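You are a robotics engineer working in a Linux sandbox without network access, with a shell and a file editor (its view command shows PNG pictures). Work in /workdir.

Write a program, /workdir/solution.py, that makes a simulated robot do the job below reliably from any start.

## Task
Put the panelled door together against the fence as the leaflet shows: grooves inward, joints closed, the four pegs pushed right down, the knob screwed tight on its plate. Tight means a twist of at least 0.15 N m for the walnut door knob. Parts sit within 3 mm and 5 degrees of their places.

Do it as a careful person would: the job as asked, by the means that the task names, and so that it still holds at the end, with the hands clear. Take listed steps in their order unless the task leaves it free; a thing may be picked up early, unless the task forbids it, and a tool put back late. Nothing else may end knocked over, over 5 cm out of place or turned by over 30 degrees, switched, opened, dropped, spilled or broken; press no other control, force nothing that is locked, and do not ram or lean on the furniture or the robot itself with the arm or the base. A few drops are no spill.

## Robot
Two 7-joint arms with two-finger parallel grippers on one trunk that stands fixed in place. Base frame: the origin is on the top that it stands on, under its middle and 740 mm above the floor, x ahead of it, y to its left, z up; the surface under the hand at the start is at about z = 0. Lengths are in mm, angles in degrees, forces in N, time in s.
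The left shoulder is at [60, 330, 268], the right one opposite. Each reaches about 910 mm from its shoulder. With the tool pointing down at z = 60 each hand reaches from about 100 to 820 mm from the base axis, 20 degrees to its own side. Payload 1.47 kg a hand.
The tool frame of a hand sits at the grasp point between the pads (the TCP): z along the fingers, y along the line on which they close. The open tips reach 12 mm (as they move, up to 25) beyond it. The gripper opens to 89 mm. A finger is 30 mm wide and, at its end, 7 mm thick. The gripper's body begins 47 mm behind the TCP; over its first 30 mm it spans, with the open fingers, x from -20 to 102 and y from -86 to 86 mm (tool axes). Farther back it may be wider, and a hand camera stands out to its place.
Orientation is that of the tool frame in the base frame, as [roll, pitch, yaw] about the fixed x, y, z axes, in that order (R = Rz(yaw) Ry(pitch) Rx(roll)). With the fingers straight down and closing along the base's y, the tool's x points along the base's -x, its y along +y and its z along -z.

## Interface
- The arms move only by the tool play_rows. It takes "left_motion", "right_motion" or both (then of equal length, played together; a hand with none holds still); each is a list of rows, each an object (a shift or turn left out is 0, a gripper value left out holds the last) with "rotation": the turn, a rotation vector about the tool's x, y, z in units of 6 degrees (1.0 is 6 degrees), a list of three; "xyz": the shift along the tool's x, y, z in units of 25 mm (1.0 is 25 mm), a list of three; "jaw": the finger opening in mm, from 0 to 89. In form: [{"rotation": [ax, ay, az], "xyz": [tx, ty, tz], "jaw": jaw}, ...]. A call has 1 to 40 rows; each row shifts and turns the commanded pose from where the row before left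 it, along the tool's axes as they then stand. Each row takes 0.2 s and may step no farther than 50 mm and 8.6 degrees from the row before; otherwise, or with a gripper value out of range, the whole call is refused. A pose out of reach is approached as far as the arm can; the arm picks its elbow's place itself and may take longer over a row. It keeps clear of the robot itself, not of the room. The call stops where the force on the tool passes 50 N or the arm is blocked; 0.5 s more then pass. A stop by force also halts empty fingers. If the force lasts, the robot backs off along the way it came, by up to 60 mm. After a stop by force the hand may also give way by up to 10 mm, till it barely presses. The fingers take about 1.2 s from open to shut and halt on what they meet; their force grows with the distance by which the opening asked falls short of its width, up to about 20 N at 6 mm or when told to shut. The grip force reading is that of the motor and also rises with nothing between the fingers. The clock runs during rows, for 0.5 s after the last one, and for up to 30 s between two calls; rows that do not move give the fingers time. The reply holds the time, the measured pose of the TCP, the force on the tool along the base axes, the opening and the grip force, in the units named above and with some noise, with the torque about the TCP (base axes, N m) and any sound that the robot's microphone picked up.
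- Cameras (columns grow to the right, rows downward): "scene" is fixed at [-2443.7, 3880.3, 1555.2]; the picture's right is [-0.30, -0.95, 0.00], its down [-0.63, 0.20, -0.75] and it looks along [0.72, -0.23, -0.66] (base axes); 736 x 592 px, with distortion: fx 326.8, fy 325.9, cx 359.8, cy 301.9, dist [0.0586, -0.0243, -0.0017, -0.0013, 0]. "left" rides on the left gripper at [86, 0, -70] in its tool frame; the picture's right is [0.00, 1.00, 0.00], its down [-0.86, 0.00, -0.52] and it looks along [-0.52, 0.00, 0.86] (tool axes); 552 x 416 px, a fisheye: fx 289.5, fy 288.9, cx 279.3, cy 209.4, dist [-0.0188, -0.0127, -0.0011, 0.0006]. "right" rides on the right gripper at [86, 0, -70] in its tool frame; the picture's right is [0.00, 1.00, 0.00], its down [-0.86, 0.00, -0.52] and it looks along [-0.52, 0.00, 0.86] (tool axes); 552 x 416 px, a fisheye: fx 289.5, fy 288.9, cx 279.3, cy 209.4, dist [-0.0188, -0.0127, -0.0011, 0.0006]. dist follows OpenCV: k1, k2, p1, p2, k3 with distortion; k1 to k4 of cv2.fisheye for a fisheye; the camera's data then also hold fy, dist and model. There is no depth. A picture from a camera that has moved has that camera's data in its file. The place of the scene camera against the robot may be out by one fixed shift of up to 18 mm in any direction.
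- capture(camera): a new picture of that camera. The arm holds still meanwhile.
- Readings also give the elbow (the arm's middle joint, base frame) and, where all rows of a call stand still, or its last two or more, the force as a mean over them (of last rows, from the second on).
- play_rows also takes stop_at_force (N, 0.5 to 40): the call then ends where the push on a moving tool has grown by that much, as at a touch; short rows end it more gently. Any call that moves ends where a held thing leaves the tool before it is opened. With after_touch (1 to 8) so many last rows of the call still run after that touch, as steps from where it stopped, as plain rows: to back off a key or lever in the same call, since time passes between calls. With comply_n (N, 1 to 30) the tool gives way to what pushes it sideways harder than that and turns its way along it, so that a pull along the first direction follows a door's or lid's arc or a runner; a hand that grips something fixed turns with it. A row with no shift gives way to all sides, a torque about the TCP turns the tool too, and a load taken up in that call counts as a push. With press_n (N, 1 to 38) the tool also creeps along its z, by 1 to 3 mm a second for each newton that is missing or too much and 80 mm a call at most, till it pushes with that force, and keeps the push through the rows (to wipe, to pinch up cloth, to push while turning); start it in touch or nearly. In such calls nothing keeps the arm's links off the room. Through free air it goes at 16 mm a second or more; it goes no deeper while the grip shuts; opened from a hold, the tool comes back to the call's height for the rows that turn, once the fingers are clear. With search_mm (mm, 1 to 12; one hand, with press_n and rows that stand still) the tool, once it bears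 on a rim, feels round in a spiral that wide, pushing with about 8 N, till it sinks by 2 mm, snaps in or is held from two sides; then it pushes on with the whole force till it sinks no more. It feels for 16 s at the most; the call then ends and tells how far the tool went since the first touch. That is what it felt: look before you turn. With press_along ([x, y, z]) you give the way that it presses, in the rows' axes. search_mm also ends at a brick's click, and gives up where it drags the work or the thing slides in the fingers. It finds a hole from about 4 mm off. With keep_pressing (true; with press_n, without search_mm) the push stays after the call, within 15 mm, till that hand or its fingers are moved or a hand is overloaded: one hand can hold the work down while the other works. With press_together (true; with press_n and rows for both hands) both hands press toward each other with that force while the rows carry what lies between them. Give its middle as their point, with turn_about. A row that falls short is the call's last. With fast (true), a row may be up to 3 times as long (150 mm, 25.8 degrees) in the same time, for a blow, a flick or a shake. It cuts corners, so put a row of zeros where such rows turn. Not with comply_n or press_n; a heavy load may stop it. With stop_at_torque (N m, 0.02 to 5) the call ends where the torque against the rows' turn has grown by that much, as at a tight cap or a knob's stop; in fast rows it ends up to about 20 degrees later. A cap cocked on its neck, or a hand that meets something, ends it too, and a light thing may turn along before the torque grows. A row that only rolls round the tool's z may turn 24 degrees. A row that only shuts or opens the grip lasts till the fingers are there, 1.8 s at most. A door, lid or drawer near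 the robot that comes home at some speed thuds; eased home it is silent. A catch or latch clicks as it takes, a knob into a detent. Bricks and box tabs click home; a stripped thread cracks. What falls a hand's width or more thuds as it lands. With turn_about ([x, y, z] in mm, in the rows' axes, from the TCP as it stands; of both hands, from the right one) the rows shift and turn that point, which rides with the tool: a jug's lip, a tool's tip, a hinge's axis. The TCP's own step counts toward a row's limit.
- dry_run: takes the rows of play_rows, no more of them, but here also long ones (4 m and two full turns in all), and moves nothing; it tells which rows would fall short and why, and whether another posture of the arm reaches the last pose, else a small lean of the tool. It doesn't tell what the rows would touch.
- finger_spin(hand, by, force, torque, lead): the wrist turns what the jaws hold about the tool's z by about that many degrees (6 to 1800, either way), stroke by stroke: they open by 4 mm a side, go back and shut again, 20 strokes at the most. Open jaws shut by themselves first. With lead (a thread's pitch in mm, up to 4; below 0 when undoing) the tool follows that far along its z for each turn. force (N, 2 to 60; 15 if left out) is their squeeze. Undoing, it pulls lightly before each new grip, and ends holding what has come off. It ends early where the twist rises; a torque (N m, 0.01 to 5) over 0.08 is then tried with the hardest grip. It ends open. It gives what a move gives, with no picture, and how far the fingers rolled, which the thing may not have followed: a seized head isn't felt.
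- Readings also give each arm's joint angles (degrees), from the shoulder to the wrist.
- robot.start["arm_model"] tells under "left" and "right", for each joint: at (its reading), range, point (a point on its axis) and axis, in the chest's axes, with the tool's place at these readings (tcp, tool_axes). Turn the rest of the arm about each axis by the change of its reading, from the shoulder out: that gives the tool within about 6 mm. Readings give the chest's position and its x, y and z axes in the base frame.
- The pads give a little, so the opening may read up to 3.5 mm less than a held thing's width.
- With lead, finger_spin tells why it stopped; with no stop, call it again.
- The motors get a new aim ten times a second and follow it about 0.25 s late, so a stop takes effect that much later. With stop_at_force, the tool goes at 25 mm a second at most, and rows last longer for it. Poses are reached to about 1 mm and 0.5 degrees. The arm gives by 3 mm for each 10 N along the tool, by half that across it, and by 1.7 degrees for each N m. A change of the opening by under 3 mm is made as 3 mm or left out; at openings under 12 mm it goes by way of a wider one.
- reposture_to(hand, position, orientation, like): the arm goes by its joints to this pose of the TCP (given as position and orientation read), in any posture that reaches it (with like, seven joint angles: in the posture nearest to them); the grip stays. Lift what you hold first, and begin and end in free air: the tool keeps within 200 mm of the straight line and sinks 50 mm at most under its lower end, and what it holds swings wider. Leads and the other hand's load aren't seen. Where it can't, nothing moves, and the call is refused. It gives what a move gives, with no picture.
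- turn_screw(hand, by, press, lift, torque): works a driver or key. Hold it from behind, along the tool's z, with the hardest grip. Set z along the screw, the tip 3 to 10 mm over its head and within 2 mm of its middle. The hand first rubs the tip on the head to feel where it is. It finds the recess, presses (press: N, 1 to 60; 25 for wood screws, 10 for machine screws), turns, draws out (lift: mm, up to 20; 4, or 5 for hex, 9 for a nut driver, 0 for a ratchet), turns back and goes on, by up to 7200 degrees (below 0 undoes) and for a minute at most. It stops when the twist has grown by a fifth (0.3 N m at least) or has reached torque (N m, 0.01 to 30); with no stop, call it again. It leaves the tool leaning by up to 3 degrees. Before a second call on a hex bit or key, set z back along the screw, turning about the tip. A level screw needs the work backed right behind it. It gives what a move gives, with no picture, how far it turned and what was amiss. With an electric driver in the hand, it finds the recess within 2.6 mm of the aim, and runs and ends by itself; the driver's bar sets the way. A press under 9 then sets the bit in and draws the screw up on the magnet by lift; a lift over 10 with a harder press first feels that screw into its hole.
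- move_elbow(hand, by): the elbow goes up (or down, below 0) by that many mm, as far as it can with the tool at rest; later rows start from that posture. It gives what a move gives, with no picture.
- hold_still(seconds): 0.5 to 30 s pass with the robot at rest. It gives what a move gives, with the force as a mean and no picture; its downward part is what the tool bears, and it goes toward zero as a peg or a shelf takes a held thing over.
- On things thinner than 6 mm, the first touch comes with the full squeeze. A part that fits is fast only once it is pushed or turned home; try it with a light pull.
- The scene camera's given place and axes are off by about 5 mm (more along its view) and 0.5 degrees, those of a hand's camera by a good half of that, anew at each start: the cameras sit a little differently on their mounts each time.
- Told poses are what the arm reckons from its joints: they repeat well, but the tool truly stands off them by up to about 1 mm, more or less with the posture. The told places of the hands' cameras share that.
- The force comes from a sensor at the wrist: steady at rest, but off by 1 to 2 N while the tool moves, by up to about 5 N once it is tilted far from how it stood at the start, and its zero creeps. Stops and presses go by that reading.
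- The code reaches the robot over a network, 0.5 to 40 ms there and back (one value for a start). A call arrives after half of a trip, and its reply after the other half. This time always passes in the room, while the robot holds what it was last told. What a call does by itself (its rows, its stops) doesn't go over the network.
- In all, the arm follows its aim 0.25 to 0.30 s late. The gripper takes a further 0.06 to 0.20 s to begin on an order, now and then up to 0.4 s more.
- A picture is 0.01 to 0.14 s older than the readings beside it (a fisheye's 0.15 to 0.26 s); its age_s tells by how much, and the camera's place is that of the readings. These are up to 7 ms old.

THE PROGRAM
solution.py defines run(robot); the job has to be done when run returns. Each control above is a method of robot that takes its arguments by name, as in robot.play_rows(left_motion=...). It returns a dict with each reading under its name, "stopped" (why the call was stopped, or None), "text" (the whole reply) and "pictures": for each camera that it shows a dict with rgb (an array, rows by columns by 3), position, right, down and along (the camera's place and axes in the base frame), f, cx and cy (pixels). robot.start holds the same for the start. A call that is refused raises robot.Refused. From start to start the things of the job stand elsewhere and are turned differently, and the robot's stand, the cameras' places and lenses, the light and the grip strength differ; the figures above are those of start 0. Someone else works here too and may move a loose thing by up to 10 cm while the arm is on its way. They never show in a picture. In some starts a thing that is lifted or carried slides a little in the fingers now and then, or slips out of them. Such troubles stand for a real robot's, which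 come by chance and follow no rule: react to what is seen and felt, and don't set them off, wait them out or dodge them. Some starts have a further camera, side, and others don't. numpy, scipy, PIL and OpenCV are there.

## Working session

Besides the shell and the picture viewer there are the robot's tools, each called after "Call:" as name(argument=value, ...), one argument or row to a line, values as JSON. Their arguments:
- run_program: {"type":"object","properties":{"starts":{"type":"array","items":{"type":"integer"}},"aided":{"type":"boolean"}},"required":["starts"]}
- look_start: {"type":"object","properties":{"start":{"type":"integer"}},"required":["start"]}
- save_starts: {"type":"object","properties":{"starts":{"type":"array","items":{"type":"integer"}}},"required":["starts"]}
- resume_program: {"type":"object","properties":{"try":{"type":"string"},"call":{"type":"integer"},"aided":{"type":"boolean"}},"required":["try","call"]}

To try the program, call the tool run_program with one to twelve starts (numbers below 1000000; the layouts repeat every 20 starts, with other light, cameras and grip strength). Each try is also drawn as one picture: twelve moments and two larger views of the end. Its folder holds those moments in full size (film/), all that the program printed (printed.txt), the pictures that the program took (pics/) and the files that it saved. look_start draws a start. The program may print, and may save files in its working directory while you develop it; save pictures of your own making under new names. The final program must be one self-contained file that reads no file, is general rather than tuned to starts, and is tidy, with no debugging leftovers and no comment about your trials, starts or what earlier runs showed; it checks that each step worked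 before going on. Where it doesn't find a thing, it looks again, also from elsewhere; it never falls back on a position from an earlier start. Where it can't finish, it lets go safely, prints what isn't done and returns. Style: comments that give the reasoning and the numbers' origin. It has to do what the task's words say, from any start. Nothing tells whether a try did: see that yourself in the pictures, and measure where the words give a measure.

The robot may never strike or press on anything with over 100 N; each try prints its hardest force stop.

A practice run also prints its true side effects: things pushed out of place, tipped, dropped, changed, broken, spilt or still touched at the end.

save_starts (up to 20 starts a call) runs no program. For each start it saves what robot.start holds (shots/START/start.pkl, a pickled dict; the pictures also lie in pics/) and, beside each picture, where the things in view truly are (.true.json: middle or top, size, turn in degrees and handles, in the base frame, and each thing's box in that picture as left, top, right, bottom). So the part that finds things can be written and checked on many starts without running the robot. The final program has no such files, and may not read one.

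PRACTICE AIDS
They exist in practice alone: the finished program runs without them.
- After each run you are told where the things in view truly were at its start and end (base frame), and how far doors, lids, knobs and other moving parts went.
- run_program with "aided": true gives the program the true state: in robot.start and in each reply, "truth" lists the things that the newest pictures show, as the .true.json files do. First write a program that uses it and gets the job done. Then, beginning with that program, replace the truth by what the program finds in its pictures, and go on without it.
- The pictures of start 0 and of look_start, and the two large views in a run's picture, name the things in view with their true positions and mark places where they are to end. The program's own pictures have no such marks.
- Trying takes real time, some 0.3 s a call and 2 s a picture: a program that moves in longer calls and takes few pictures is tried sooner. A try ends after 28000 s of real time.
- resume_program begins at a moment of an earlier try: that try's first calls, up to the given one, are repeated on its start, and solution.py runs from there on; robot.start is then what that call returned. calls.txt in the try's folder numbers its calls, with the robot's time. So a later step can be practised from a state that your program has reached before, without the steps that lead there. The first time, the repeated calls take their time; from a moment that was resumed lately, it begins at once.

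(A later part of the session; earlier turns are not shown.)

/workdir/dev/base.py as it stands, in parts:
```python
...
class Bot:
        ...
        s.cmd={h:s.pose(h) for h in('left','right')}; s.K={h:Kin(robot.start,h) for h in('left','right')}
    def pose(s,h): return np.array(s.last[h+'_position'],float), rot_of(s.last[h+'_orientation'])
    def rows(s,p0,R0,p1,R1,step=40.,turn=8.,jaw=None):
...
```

View /workdir/v/a.png

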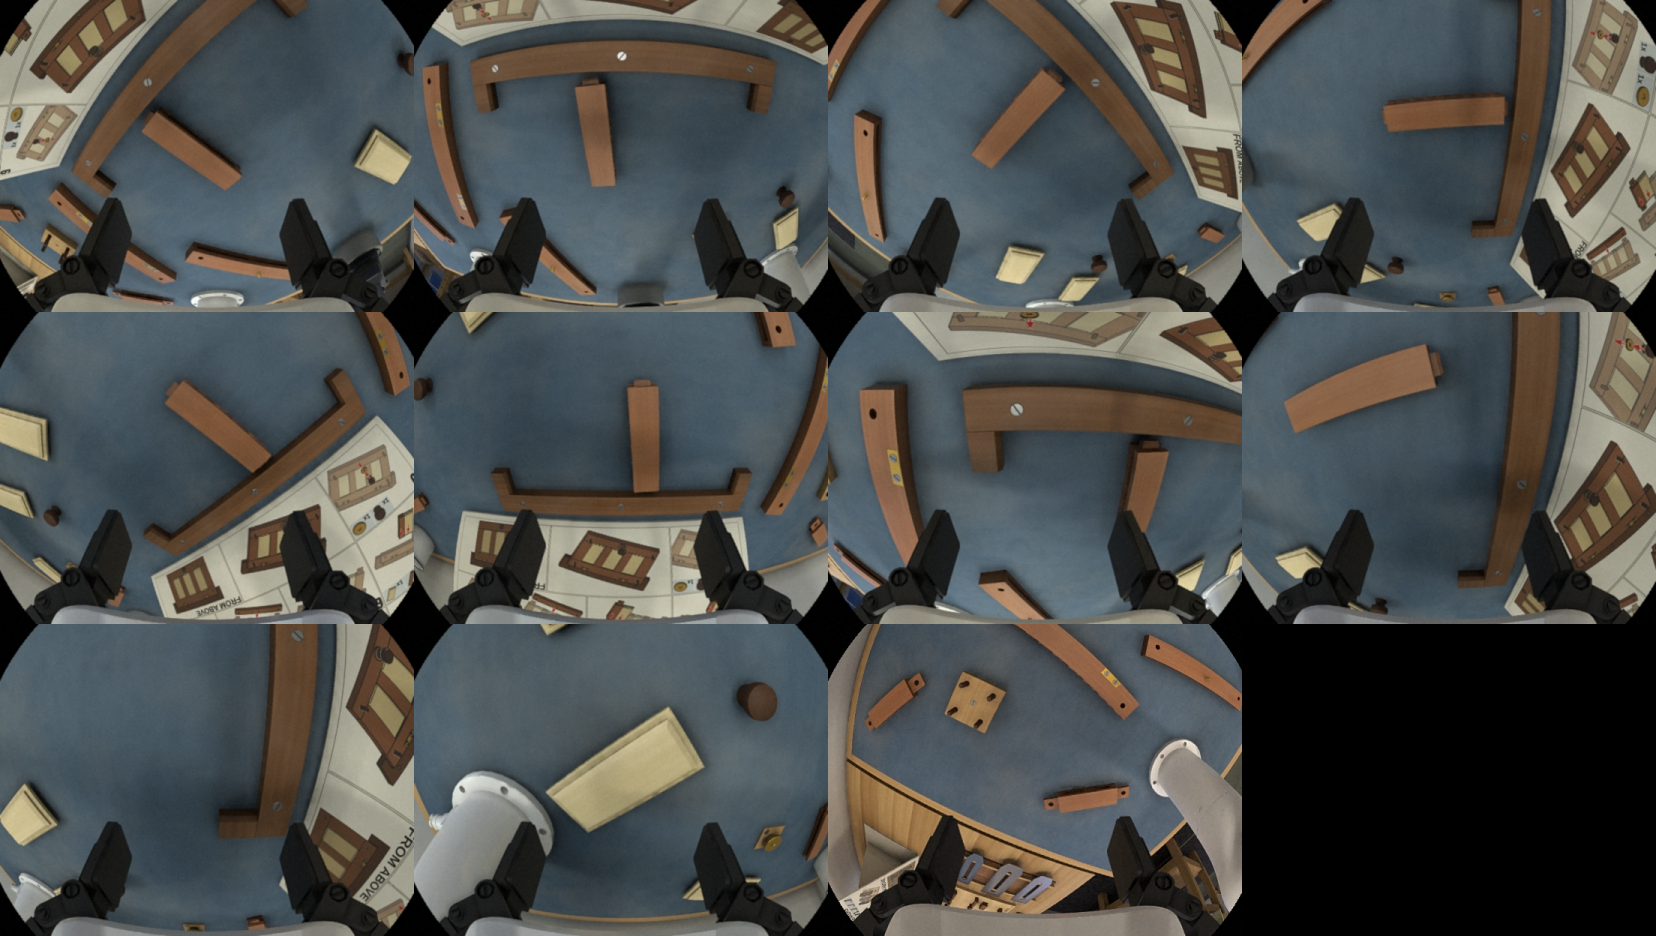

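```bash
cd /workdir; cat > dev/fit0.py <<'E'
# development fitter with free dimensions
import numpy as np, cv2, pickle
from scipy.spatial.transform import Rotation as Rot
from scipy.optimize import least_squares
np.set_printoptions(precision=2,suppress=True,linewidth=200)
COL={'table':(70,95,118),'wood':(165,108,76),'fence':(115,78,52),'maple':(215,203,150),'dark':(35,25,22),'steel':(120,125,130),'walnut':(75,52,42),'beech':(180,145,95),'brass':(165,130,45)}
NAMES=list(COL); CV=np.array([COL[n] for n in NAMES],float)
class View:
    def __init__(s,pic,cal=None):
        s.pic=pic; s.rgb=pic['rgb'].astype(np.float32); s.p0=np.array(pic['position'],float)
        s.A0=Rot.from_matrix(np.array([pic['right'],pic['down'],pic['along']])).as_matrix()
        s.set(np.zeros(6) if cal is None else cal)
    def pose(s,cal): return s.p0+s.A0.T@cal[:3], Rot.from_rotvec(np.radians(cal[3:6])).as_matrix()@s.A0
    def set(s,cal): s.p,s.A=s.pose(cal)
    def project(s,P):
        d=(P-s.p)@s.A.T; r=np.hypot(d[...,0],d[...,1]); th=np.arctan2(r,d[...,2]); k=s.pic['dist']; t2=th*th
        m=th*(1+t2*(k[0]+t2*(k[1]+t2*(k[2]+t2*k[3]))))/np.maximum(r,1e-9)
        uv=np.stack([s.pic['cx']+s.pic['f']*d[...,0]*m,s.pic['cy']+s.pic['fy']*d[...,1]*m],-1)
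        uv[th>0.97]=-100
        return uv
    def sample(s,P):
        uv=s.project(P).astype(np.float32)
        return cv2.remap(s.rgb,uv[...,0],uv[...,1],cv2.INTER_CUBIC,borderValue=(np.nan,)*3)
def box(m,x0,x1,y0,y1,z0,z1): return (m,0,np.array([x0,y0,z0],float),np.array([x1,y1,z1],float))
def cyl(m,x,y,r,z0,z1): return (m,1,np.array([x-r,y-r,z0],float),np.array([x+r,y+r,z1],float))
def spot(m,x,y,r,z): return cyl(m,x,y,r,z-.01,z+.01)
def Rz(a): a=np.radians(a); return np.array([[np.cos(a),-np.sin(a),0],[np.sin(a),np.cos(a),0],[0,0,1]])
def cast(solids,o,D):
    best=np.where(D[:,2]<0,-o[2]/np.minimum(D[:,2],-1e-9),1e9); mat=np.zeros(len(D),int); top=np.ones(len(D),bool)
    D=np.where(np.abs(D)<1e-9,1e-9,D)
    for m,rnd,lo,hi in solids:
        a=(lo-o)/D;b=(hi-o)/D; n=np.minimum(a,b); f=np.maximum(a,b)
        if rnd:
            c=((lo+hi)/2-o)[:2]; r=(hi[0]-lo[0])/2; dd=(D[:,:2]**2).sum(1); mid=D[:,:2]@c/dd; h2=mid**2-(c@c-r*r)/dd
            hh=np.where(h2>0,np.sqrt(np.abs(h2)),-1); n[:,0]=n[:,1]=mid-hh; f[:,0]=f[:,1]=mid+hh
        t=n.max(1); hit=(t<f.min(1))&(t<best)&(t>0)
        best[hit]=t[hit]; mat[hit]=NAMES.index(m); top[hit]=n[hit].argmax(1)==2
    return best,mat,top
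def samples(solids,step=2.5):
    I=[];F=[];T=[]
    for i,(m,rnd,lo,hi) in enumerate(solids):
        thin=hi[2]-lo[2]<.1
        if rnd:
            n=max(16,int(np.pi*(hi[0]-lo[0])/1.5))
            for a in np.arange(n)*2*np.pi/n:
                for z in ((1,) if thin else (0,1)): I.append(i);F.append([.5+.5*np.cos(a),.5+.5*np.sin(a),z]);T.append([-np.sin(a),np.cos(a),0])
        else:
            for ax in range(2 if thin else 3):
                L=hi[ax]-lo[ax]; n=max(1,int((L-3)/step)); o=[k for k in range(3) if k!=ax]
                for u in(0,1):
                    for v in((1,) if thin else (0,1)):
                        for k in range(n):
                            f=[0,0,0]; f[ax]=(1.5+(k+.5)*(L-3)/n)/L; f[o[0]]=u; f[o[1]]=v; I.append(i);F.append(f);T.append(np.eye(3)[ax])
    return np.array(I),np.array(F,float),np.array(T,float)
def pts(solids,I,F):
    lo=np.array([s[2] for s in solids])[I]; hi=np.array([s[3] for s in solids])[I]; return lo+F*(hi-lo)
def match(v,solids,pose,rng):
    R=Rz(pose[2]); t=np.array([pose[0],pose[1],0]); I,F,T=samples(solids); P=pts(solids,I,F); o=R.T@(v.p-t)
    D=P-o; d=np.linalg.norm(D,axis=1); N=np.cross(D,T); N/=np.linalg.norm(N,axis=1)[:,None]; px=(d/v.pic['f'])[:,None]
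    vis=cast(solids,o,D/d[:,None])[0]>d-.3
    L=[cast(solids,o,D+N*px*k)[1:] for k in(-3,-.3,.3,3)]
    m=[l[0] for l in L]; tp=[l[1] for l in L]
    col=[CV[a]*np.where(b,1,.5)[:,None] for a,b in L]
    sil=((m[1]==0)!=(m[2]==0))|((m[1]==5)!=(m[2]==5))
    steady=(m[0]==m[1])&(m[2]==m[3])
    ok=vis&steady&(sil|((tp[0]==tp[1])&(tp[2]==tp[3])&((m[1]!=m[2])|(tp[1]!=tp[2]))))
    W=col[2]-col[1]
    out2=(m[2]==0)|(m[2]==5); c=np.where(out2[:,None],col[1],col[2]); Ws=np.stack([-c[:,2]/c[:,0],0*d,1+0*d],1)*np.where(out2,1,-1)[:,None]
    W=np.where(sil[:,None],Ws,W); W/=np.maximum(np.linalg.norm(W,axis=1),1e-6)[:,None]
    I,F,T,P,N,px,W,sil=[a[ok] for a in(I,F,T,P,N,px,W,sil)]
    if len(I)==0: return None
    s=np.arange(-rng-2,rng+2.01,.5)
    prof=sum(v.sample((P[:,None]+N[:,None]*px[:,None]*s[None,:,None]+(T*px*k)[:,None])@R.T+t) for k in(-1,0,1))/3
    sig=(prof*W[:,None]).sum(2); good=np.isfinite(sig).all(1); sig=np.nan_to_num(sig)
    g=sum(sig[:,4+k:len(s)-4+k]-sig[:,4-k:len(s)-4-k] for k in(1,2,3))/3
    j=g.argmax(1); good&=(j>0)&(j<g.shape[1]-1); j=np.clip(j,1,g.shape[1]-2); a=np.arange(len(j))
    y0,y1,y2=g[a,j-1],g[a,j],g[a,j+1]; off=s[j+4]+.5*.5*(y0-y2)/np.minimum(y0-2*y1+y2,-1e-6)
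    good&=y1>6
    e1=prof[a,np.clip(j-1,0,None)];e2=prof[a,np.clip(j+9,None,len(s)-1)]
    blue=np.maximum(e1[:,2]/(e1[:,0]+1),e2[:,2]/(e2[:,0]+1)); red=np.minimum(e1[:,2]/(e1[:,0]+1),e2[:,2]/(e2[:,0]+1))
    st=np.array([s_[0]=='steel' for s_ in solids])[I]
    good&=~sil|(((blue>1.12)|st)&(red<.92))
    Q=(P+N*px*off[:,None])@R.T+t
    ray=(Q-v.p)@v.A.T; n=np.cross(ray,T@R.T@v.A.T); n/=np.linalg.norm(n,axis=1)[:,None]
    return dict(I=I[good],F=F[good],n=(n/px)[good],sil=sil[good],Q=Q[good],tot=len(good))
def resid(v,M,solids,pose,cal):
    p,A=v.pose(cal); P=pts(solids,M['I'],M['F'])@Rz(pose[2]).T+[pose[0],pose[1],0]
    return (((P-p)@A.T)*M['n']).sum(1)
def solve(items,X,free,prior={},ranges=(8,5,3,2,2),verbose=True):
    """items: (view, model(X), posekey, calkey)"""
    def cal(X,it): return X[it[3]]+(X[it[4]] if len(it)>4 else 0)
    for rng in ranges:
        Ms=[]
        for it in items:
            v,mod,pk=it[:3]; v.set(cal(X,it)); Ms.append(match(v,mod(X),X[pk],rng))
        x0=np.concatenate([np.atleast_1d(X[k]) for k in free])
        def un(x):
            Y=dict(X);i=0
            for k in free:
                n=np.size(X[k]); Y[k]=x[i:i+n] if np.ndim(X[k]) else x[i]; i+=n
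            return Y
        def f(x,w=None):
            Y=un(x); r=np.concatenate([resid(it[0],M,it[1](Y),Y[it[2]],cal(Y,it)) for it,M in zip(items,Ms) if M is not None])
            if w is None: return r
            return np.r_[r*w,np.concatenate([np.atleast_1d((Y[k]-m)/sg) for k,(m,sg) in prior.items()]+[(x-x0)*.02])]
        x=x0
        for k in range(3):
            r=f(x); w=1/np.sqrt(1+(r/(rng/(2+2*k)))**2)
            x=least_squares(f,x,args=(w,),max_nfev=4).x
        X.update(un(x))
    if verbose:
        for it,M in zip(items,Ms):
            if M is None: continue
            r=resid(it[0],M,it[1](X),X[it[2]],cal(X,it)); print(it[2],len(r),M['tot'],'mad %.2f'%(1.48*np.median(np.abs(r))) if len(r) else '',end=' | ')
        print()
    return Ms
def draw(v,M,solids,pose,sc=3):
    im=cv2.resize(v.pic['rgb'],None,fx=sc,fy=sc,interpolation=cv2.INTER_CUBIC)
    P=pts(solids,M['I'],M['F'])@Rz(pose[2]).T+[pose[0],pose[1],0]
    for a,b in zip(v.project(P),v.project(M['Q'])):
        cv2.circle(im,tuple(np.round((a+.5)*sc-.5).astype(int).tolist()),1,(0,255,0),-1); cv2.circle(im,tuple(np.round((b+.5)*sc-.5).astype(int).tolist()),1,(255,0,0),-1)
    return im
E
cat > /tmp/t.py <<'E'
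import sys; sys.path.insert(0,'/workdir/dev')
from fit0 import *
P=pickle.load(open('/workdir/runs/006_start0/pics.pkl','rb'))[:9]
V=[View(p) for p in P]
def fence(X):
    return [box('fence',0,X['bw'],-X['o'],X['o'],0,X['h']),box('fence',-X['al'],0,X['i'],X['o'],0,X['h']),box('fence',-X['al'],0,-X['o'],-X['i'],0,X['h'])]+[spot('steel',X['sx'],y*X['sy'],X['sr'],X['h']) for y in(-1,0,1)]
X=dict(bw=26.,o=153.,i=133.,al=29.,h=12.,sx=13.,sy=120.,sr=3.5,f=np.array([440.,40,0]),cal=np.zeros(6))
items=[(v,fence,'f','cal') for v in V]
solve(items,X,['f','cal'],ranges=(14,10))
Ms=solve(items,X,list(X),ranges=(8,6,4,3,2))
print({k:np.round(v,2) for k,v in X.items()})
cv2.imwrite('/workdir/v/a.png',np.hstack([draw(V[i],Ms[i],fence(X),X['f'],2)[:600] for i in(1,6)])[...,::-1])
for i in range(9): X['c%d'%i]=np.zeros(6)
items=[(v,fence,'f','cal','c%d'%i) for i,v in enumerate(V)]
Ms=solve(items,X,list(X),prior={'c%d'%i:(0,np.array([.3,.3,.3,.1,.1,.1])) for i in range(9)},ranges=(3,2))
for k,v in X.items(): print(k,np.round(v,2),end='; ')
E
time python3 /tmp/t.py
```

```text
f 368 485 mad 1.99 | f 489 499 mad 2.84 | f 272 372 mad 1.97 | f 407 479 mad 1.22 | f 471 489 mad 0.55 | f 393 490 mad 0.48 | f 263 441 mad 1.28 | f 370 482 mad 1.21 | f 246 483 mad 1.37 | 
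f 370 480 mad 0.43 | f 466 496 mad 0.90 | f 272 370 mad 0.32 | f 403 474 mad 0.21 | f 463 486 mad 0.47 | f 431 486 mad 0.21 | f 261 437 mad 0.94 | f 368 478 mad 0.39 | f 242 479 mad 0.43 | 
{'bw': np.float64(27.78), 'o': np.float64(152.2), 'i': np.float64(130.71), 'al': np.float64(30.02), 'h': np.float64(12.39), 'sx': np.float64(13.58), 'sy': np.float64(119.56), 'sr': np.float64(3.7), 'f': array([439.87,  39.91,  -0.08]), 'cal': array([ 3.1 , -3.18,  2.24,  0.12,  0.19, -0.02])}
f 274 370 mad 0.39 | f 343 370 mad 0.63 | f 275 370 mad 0.36 | f 402 474 mad 0.15 | f 463 486 mad 0.17 | f 432 486 mad 0.17 | f 258 438 mad 0.79 | f 362 478 mad 0.27 | f 240 478 mad 0.23 | 
bw 27.78; o 152.63; i 131.01; al 30.17; h 12.47; sx 13.61; sy 119.89; sr 3.72; f [439.97  40.03   0.02]; cal [ 2.37 -3.14  1.63  0.13  0.   -0.02]; c0 [ 0.07 -0.07  0.12  0.01 -0.03 -0.01]; c1 [-0.03  0.08  0.15  0.05  0.05  0.01]; c2 [ 0.01 -0.1   0.03 -0.03  0.03 -0.02]; c3 [ 0.01 -0.13  0.   -0.06 -0.02  0.03]; c4 [-0.11 -0.11  0.11 -0.02  0.03  0.07]; c5 [0.   0.01 0.02 0.01 0.01 0.09]; c6 [-0.07 -0.03 -0.17  0.    0.02 -0.09]; c7 [-0.02  0.13 -0.1   0.   -0.04 -0.  ]; c8 [ 0.13  0.21 -0.16  0.03 -0.05 -0.07]; 
real	0m4.210s
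user	0m6.213s
sys	0m0.324s
```

View /workdir/v/a.png

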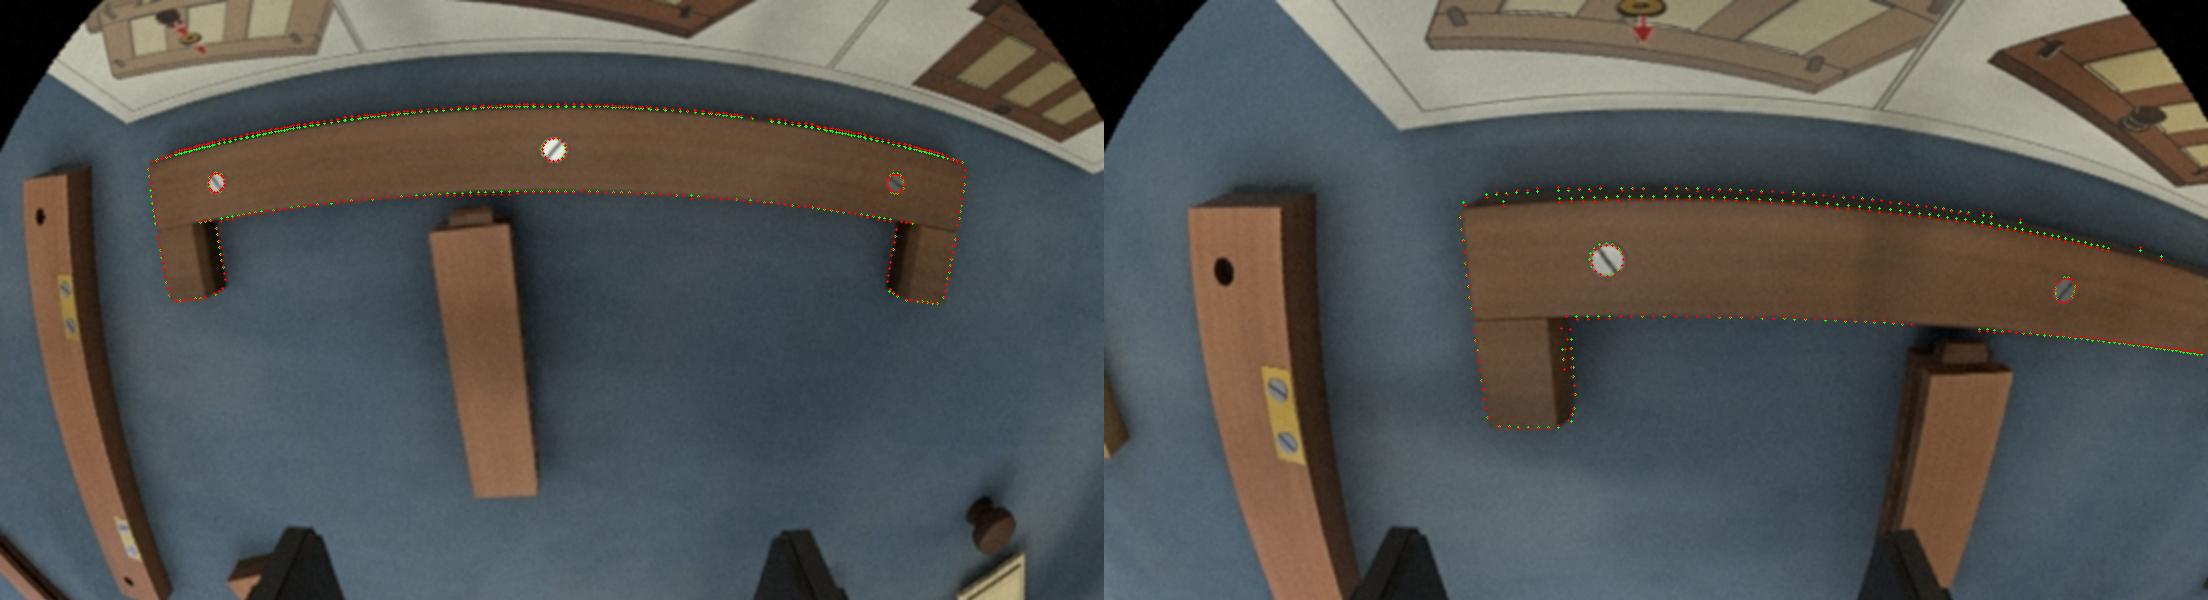

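```bash
cd /workdir; python3 - <<'E'
s=open('dev/fit0.py').read()
s=s.replace("for z in ((1,) if thin else (0,1)):","for z in (1,):").replace("for ax in range(2 if thin else 3):","for ax in range(2):").replace("for v in((1,) if thin else (0,1)):","for v in(1,):")
a=s.index("    sil=((m[1]==0)"); b=s.index("    I,F,T,P,N,px,W,sil=")
s=s[:a]+'''    sil=((m[1]==5)!=(m[2]==5))
    red=[c[:,0] for c in col]; st=red[2]-red[1]
    ok=vis&(sil|((np.abs(st)>35)&(np.abs(red[0]-red[1])<.5*np.abs(st))&(np.abs(red[3]-red[2])<.5*np.abs(st))))
    out2=(m[2]==5); c=np.where(out2[:,None],col[1],col[2]); Ws=np.stack([-c[:,2]/c[:,0],0*d,1+0*d],1)*np.where(out2,1,-1)[:,None]
    W=np.where(sil[:,None],Ws,np.sign(st)[:,None]*[1,0,0]); W=W/np.maximum(np.linalg.norm(W,axis=1),1e-6)[:,None]
'''+s[b:]
s=s.replace("good&=~sil|(((blue>1.12)|st)&(red<.92))","good&=red<.92")
open('dev/fit0.py','w').write(s)
E
python3 /tmp/t.py
cat > /tmp/t2.py <<'E'
import sys; sys.path.insert(0,'/workdir/dev')
from fit0 import *
P=pickle.load(open('/workdir/runs/004_start0/pics.pkl','rb'))
V=[View(p) for p in P]
def hinge(X):
    L,W=X['sL']/2,X['sW']/2
    return [box('wood',-L,L,-W,W,0,18)]+[spot('dark',k*X['hx'],X['hy'],X['hr'],18) for k in(-1,1)]+[spot('steel',k*X['gx']+j*X['gd'],X['gy'],3.3,18.5) for k in(-1,1) for j in(-1,1)]
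def end(X):
    return [box('wood',-X['eL']/2,X['eL']/2,-X['eW']/2,X['eW']/2,0,18),box('wood',-X['tL']/2,X['tL']/2,X['t0'],X['t1'],18-X['tz'],X['tz'])]+[spot('dark',k*X['ehx'],X['ehy'],X['ehr'],X['tz']) for k in(-1,1)]
def block(X):
    b=X['bW']/2
    return [box('beech',-b,b,-b,b,0,X['bh']),spot('steel',0,0,3.7,X['bh'])]
def narrow(X):
    return [box('wood',-X['nL']/2,X['nL']/2,-X['nW']/2,X['nW']/2,0,18),box('wood',-X['ntL']/2,X['ntL']/2,-X['ntW']/2,X['ntW']/2,18-X['ntz'],X['ntz'])]
def panel(X):
    return [box('maple',-X['pL']/2,X['pL']/2,-X['pW']/2,X['pW']/2,18-X['pz'],X['pz']),box('maple',-50,50,-19,19,0,18)]
X=dict(sL=262.,sW=36.,hx=113.,hy=3.,hr=4.5,gx=70.,gd=7.,gy=-13.,eL=108.,eW=36.,tL=160.,t0=-12.,t1=12.,tz=13.,ehx=68.,ehy=0.,ehr=4.5,bW=72.,bh=16.,
 h=np.array([349.,282,-10]),e=np.array([575.,480,53]),b=np.array([430.,415,0]),cal=np.zeros(6))
items=[(V[i],hinge,'h','cal') for i in(17,18,19,20)]+[(V[i],end,'e','cal') for i in(11,12,13,14,16)]+[(V[i],block,'b','cal') for i in(15,16,17)]
solve(items,X,['h','e','b','cal'],ranges=(14,10))
Ms=solve(items,X,list(X),ranges=(8,6,4,3,2))
for k,v in X.items(): print(k,np.round(v,2),end='; ')
def crop(i,sc=3):
    it=items[i]; im=draw(it[0],Ms[i],it[1](X),X[it[2]],sc); c=it[0].project(np.array([[*X[it[2]][:2],9.]]))[0]*sc
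    return cv2.getRectSubPix(im,(900,420),(float(c[0]),float(c[1])))[::-1,::-1]
A=[crop(1,2),crop(5)]
X=dict(nL=108.,nW=26.,ntL=118.,ntW=14.,ntz=13.,pL=117.,pW=55.,pz=13.,n=np.array([490.,-368,108]),p=np.array([336.,-407,-12]),cal=np.array([2.4,-3.1,1.6,.13,0,0]))
items=[(V[i],narrow,'n','cal') for i in(3,4,5,6,7)]+[(V[i],panel,'p','cal') for i in(1,2,7,8)]
Ms=solve(items,X,[k for k in X if k!='cal'],ranges=(8,6,4,3,2))
for k,v in X.items(): print(k,np.round(v,2),end='; ')
A+=[crop(1,4),crop(6,4)]
cv2.imwrite('/workdir/v/a.png',np.vstack([np.hstack(A[:2]),np.hstack(A[2:])])[...,::-1])
E
python3 /tmp/t2.py
```

```text
f 258 346 mad 0.85 | f 345 346 mad 0.99 | f 259 346 mad 0.90 | f 294 346 mad 1.00 | f 344 346 mad 1.21 | f 345 346 mad 0.83 | f 231 344 mad 1.08 | f 260 346 mad 1.17 | f 182 346 mad 1.24 | 
f 263 342 mad 0.20 | f 341 342 mad 0.23 | f 267 342 mad 0.23 | f 294 342 mad 0.23 | f 342 343 mad 0.50 | f 328 342 mad 0.43 | f 232 341 mad 0.33 | f 253 342 mad 0.27 | f 182 342 mad 0.30 | 
{'bw': np.float64(26.97), 'o': np.float64(152.0), 'i': np.float64(134.0), 'al': np.float64(30.11), 'h': np.float64(55.99), 'sx': np.float64(13.46), 'sy': np.float64(119.54), 'sr': np.float64(3.72), 'f': array([439.95,  39.77,  -0.1 ]), 'cal': array([  3.39,  19.62, -34.94,   0.05,   0.25,  -0.03])}
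f 264 342 mad 0.18 | f 341 342 mad 0.18 | f 267 342 mad 0.18 | f 294 342 mad 0.14 | f 340 343 mad 0.28 | f 327 342 mad 0.23 | f 232 341 mad 0.28 | f 251 342 mad 0.23 | f 184 342 mad 0.20 | 
bw 27.09; o 152.31; i 134.31; al 30.23; h 64.72; sx 13.51; sy 119.84; sr 3.73; f [439.94  39.81  -0.02]; cal [  3.03  24.56 -42.85  -0.04   0.16   0.03]; c0 [ 0.12 -0.06  0.06 -0.02 -0.03 -0.05]; c1 [-0.02  0.03  0.08  0.02  0.   -0.01]; c2 [-0.06  0.03 -0.12  0.01 -0.    0.02]; c3 [-0.02 -0.09  0.04 -0.01 -0.01  0.07]; c4 [-0.06 -0.05  0.15 -0.04  0.05  0.04]; c5 [ 0.02  0.06 -0.02  0.02 -0.02 -0.02]; c6 [-0.05 -0.   -0.14 -0.    0.01 -0.04]; c7 [-0.    0.04  0.06  0.04  0.    0.03]; c8 [ 0.07  0.04 -0.11 -0.01 -0.   -0.05]; h 306 328 mad 0.24 | h 329 332 mad 0.36 | h 332 332 mad 0.37 | h 284 332 mad 0.38 | e 186 187 mad 0.46 | e 180 180 mad 0.73 | e 186 187 mad 0.27 | e 182 182 mad 0.36 | e 112 187 mad 1.22 | b 118 124 mad 0.72 | b 124 124 mad 0.99 | b 116 124 mad 0.49 | 
h 317 330 mad 0.10 | h 327 330 mad 0.19 | h 330 330 mad 0.22 | h 262 330 mad 0.13 | e 178 185 mad 0.46 | e 175 176 mad 0.25 | e 185 185 mad 0.20 | e 178 178 mad 0.61 | e 95 183 mad 0.50 | b 118 124 mad 0.25 | b 124 124 mad 0.57 | b 108 124 mad 0.82 | 
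sL 261.73; sW 35.99; hx 112.83; hy 4.0; hr 4.07; gx 69.96; gd 8.96; gy -12.19; eL 107.68; eW 35.91; tL 159.06; t0 -11.91; t1 12.01; tz 11.89; ehx 67.97; ehy 0.08; ehr 4.5; bW 72.13; bh 14.62; h [348.9  281.92 -10.15]; e [575.2  479.78  53.54]; b [430.18 415.43  -0.02]; cal [ 0.23 -0.5  -5.48  0.24 -0.1   0.33]; n 100 106 mad 0.40 | n 98 98 mad 0.39 | n 92 96 mad 0.89 | n 94 98 mad 1.33 | n 11 101 mad 2.25 | p 91 130 mad 1.03 | p 91 130 mad 0.25 | p 45 130 mad 0.89 | p 85 167 mad 0.54 | 
nL 107.37; nW 25.61; ntL 115.51; ntW 13.82; ntz 11.87; pL 115.57; pW 54.07; pz 11.39; n [ 488.87 -367.59  108.12]; p [ 336.31 -406.56  -11.96]; cal [ 2.4  -3.1   1.6   0.13  0.    0.  ]; 
```

View /workdir/v/a.png

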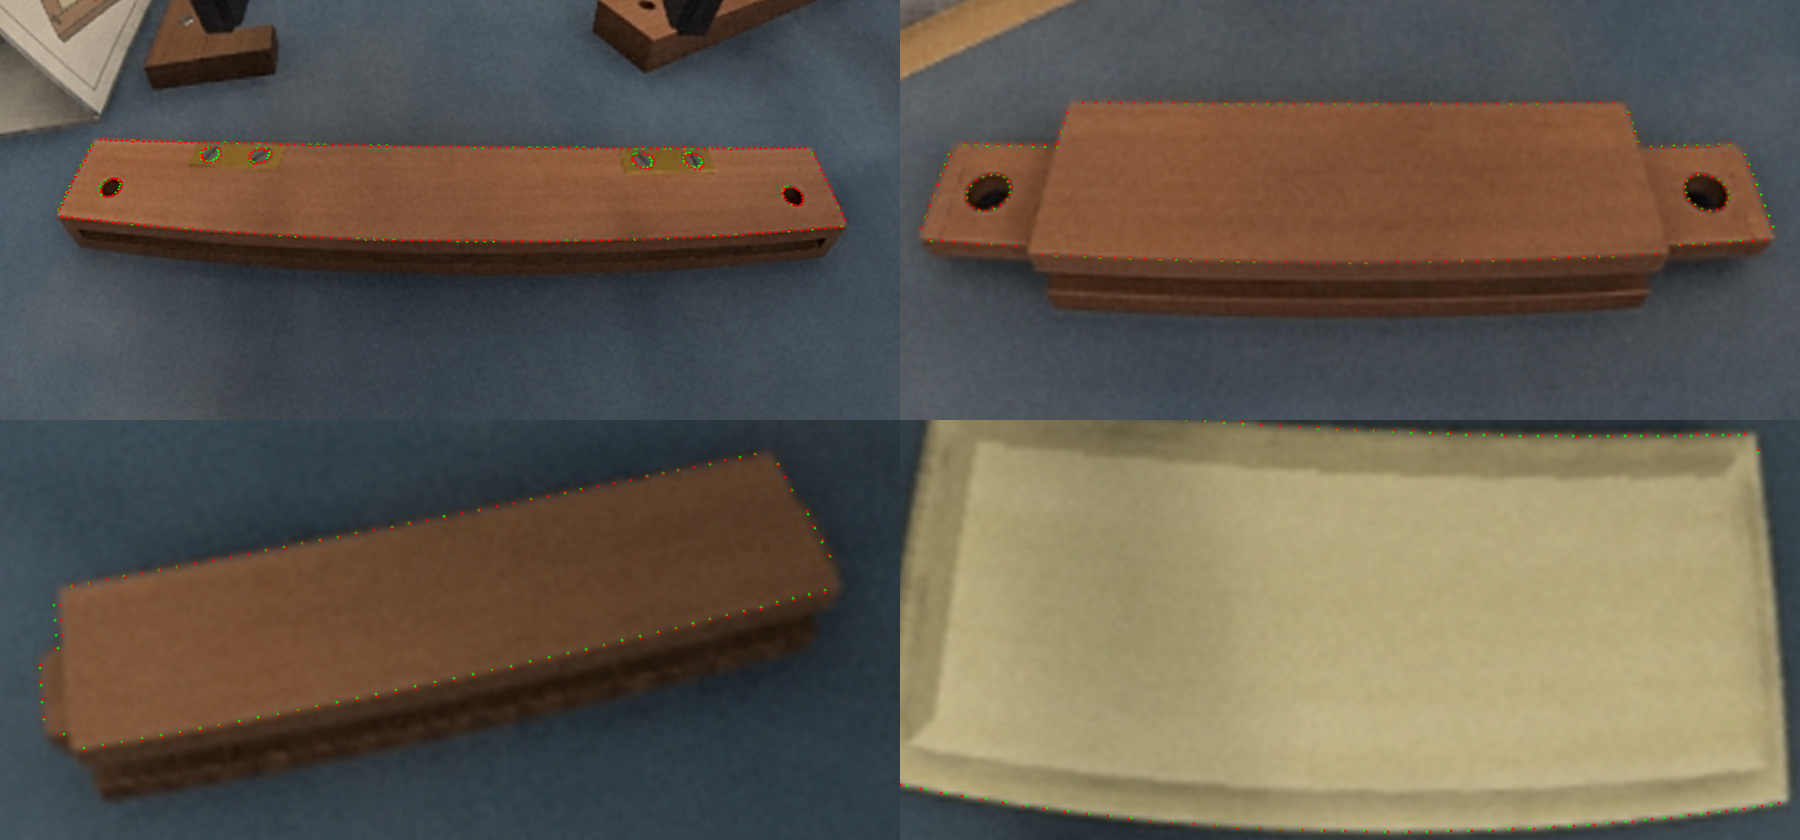

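```bash
cd /workdir; cat > /tmp/t.py <<'E'
import sys; sys.path.insert(0,'/workdir/dev')
from fit0 import *
P=pickle.load(open('/workdir/runs/006_start0/pics.pkl','rb'))
V=[View(p) for p in P]
def fence(X):
    return [box('fence',0,X['bw'],-X['o'],X['o'],0,X['h']),box('fence',-X['al'],0,X['i'],X['o'],0,X['h']),box('fence',-X['al'],0,-X['o'],-X['i'],0,X['h'])]+[spot('steel',X['sx'],y*X['sy'],X['sr'],X['h']) for y in(-1,0,1)]
def narrow(X): return [box('wood',-54,54,-13,13,0,18),box('wood',-58,58,-7,7,6,12)]
def hinge(X): return [box('wood',-131,131,-18,18,0,18)]+[spot('dark',k*113,4,4.1,18) for k in(-1,1)]
def panel(X): return [box('maple',-X['pL']/2,X['pL']/2,-X['pW']/2,X['pW']/2,18-X['pz'],X['pz'])]
X=dict(bw=27.,o=152.,i=134.,al=30.,h=13.,sx=13.5,sy=120.,sr=3.7,f=np.array([440.,40,0]),n=np.array([376.,63,4]),s=np.array([349.,282,-10]),cal=np.array([3,-3,1.6,0,0,0]))
items=[(v,fence,'f','cal') for v in V[:9]]+[(v,narrow,'n','cal') for v in V[:7]]+[(V[i],hinge,'s','cal') for i in(1,5,6)]
for i in range(9): X['c%d'%i]=np.zeros(6)
items=[it+('c%d'%V.index(it[0]),) for it in items]
Ms=solve(items,X,list(X),prior={'c%d'%i:(0,np.array([.1,.1,.1,.03,.03,.03])) for i in range(9)},ranges=(6,4,3,2))
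for k,v in X.items():
    if k[0]!='c' or k=='cal': print(k,np.round(v,2),end='; ')
calR=X['cal']; calL=np.array([0.23,-0.5,-5.48,0.24,-0.1,0.33])
P4=pickle.load(open('/workdir/runs/004_start0/pics.pkl','rb'))
def vert(pic,cal,c,w=50,h=50,sc=9,z0=-5):
    v=View(pic,cal); d=np.array([c[0],c[1],0])-v.p; d[2]=0; d/=np.linalg.norm(d); e=np.array([d[1],-d[0],0])
    X,Z=np.meshgrid((np.arange(w*sc)/sc-w/2),z0+h-np.arange(h*sc)/sc)
    im=np.nan_to_num(v.sample(np.array([c[0],c[1],0])+X[...,None]*e+Z[...,None]*np.array([0,0,1.])))
    im=np.clip(255*(np.clip(im,0,255)/190)**.7,0,255).astype(np.uint8)
    for z in range(0,z0+h,5): cv2.line(im,(0,(z0+h-z)*sc),(14,(z0+h-z)*sc),(255,255,0)); cv2.putText(im,str(z),(16,(z0+h-z)*sc+4),0,.4,(255,255,0))
    for x in range(-20,21,5): cv2.line(im,(int((x+w/2)*sc),h*sc-10),(int((x+w/2)*sc),h*sc),(255,255,0))
    return im
A=[vert(P4[8],calR,(288,-202)),vert(P4[9],calR,(288,-202)),vert(P4[7],calR,(375,-360)),vert(P4[10],calR,(375,-360))]
B=[vert(P4[15],calL,(452,437)),vert(P4[12],calL,(452,437)),vert(P4[18],calL,(137,156)),vert(P[6],calR,(410,183))]
cv2.imwrite('/workdir/v/a.png',np.vstack([np.hstack(A),np.hstack(B)])[...,::-1])
E
python3 /tmp/t.py | tail -1
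```

```text
bw 27.07; o 152.23; i 134.22; al 30.2; h 13.91; sx 13.5; sy 119.77; sr 3.73; f [440.04  39.95  -0.01]; n [375.48  62.97   4.29]; s [348.65 281.14 -10.35]; cal [ 3.   -1.92  0.66 -0.01  0.15  0.03]; 
```

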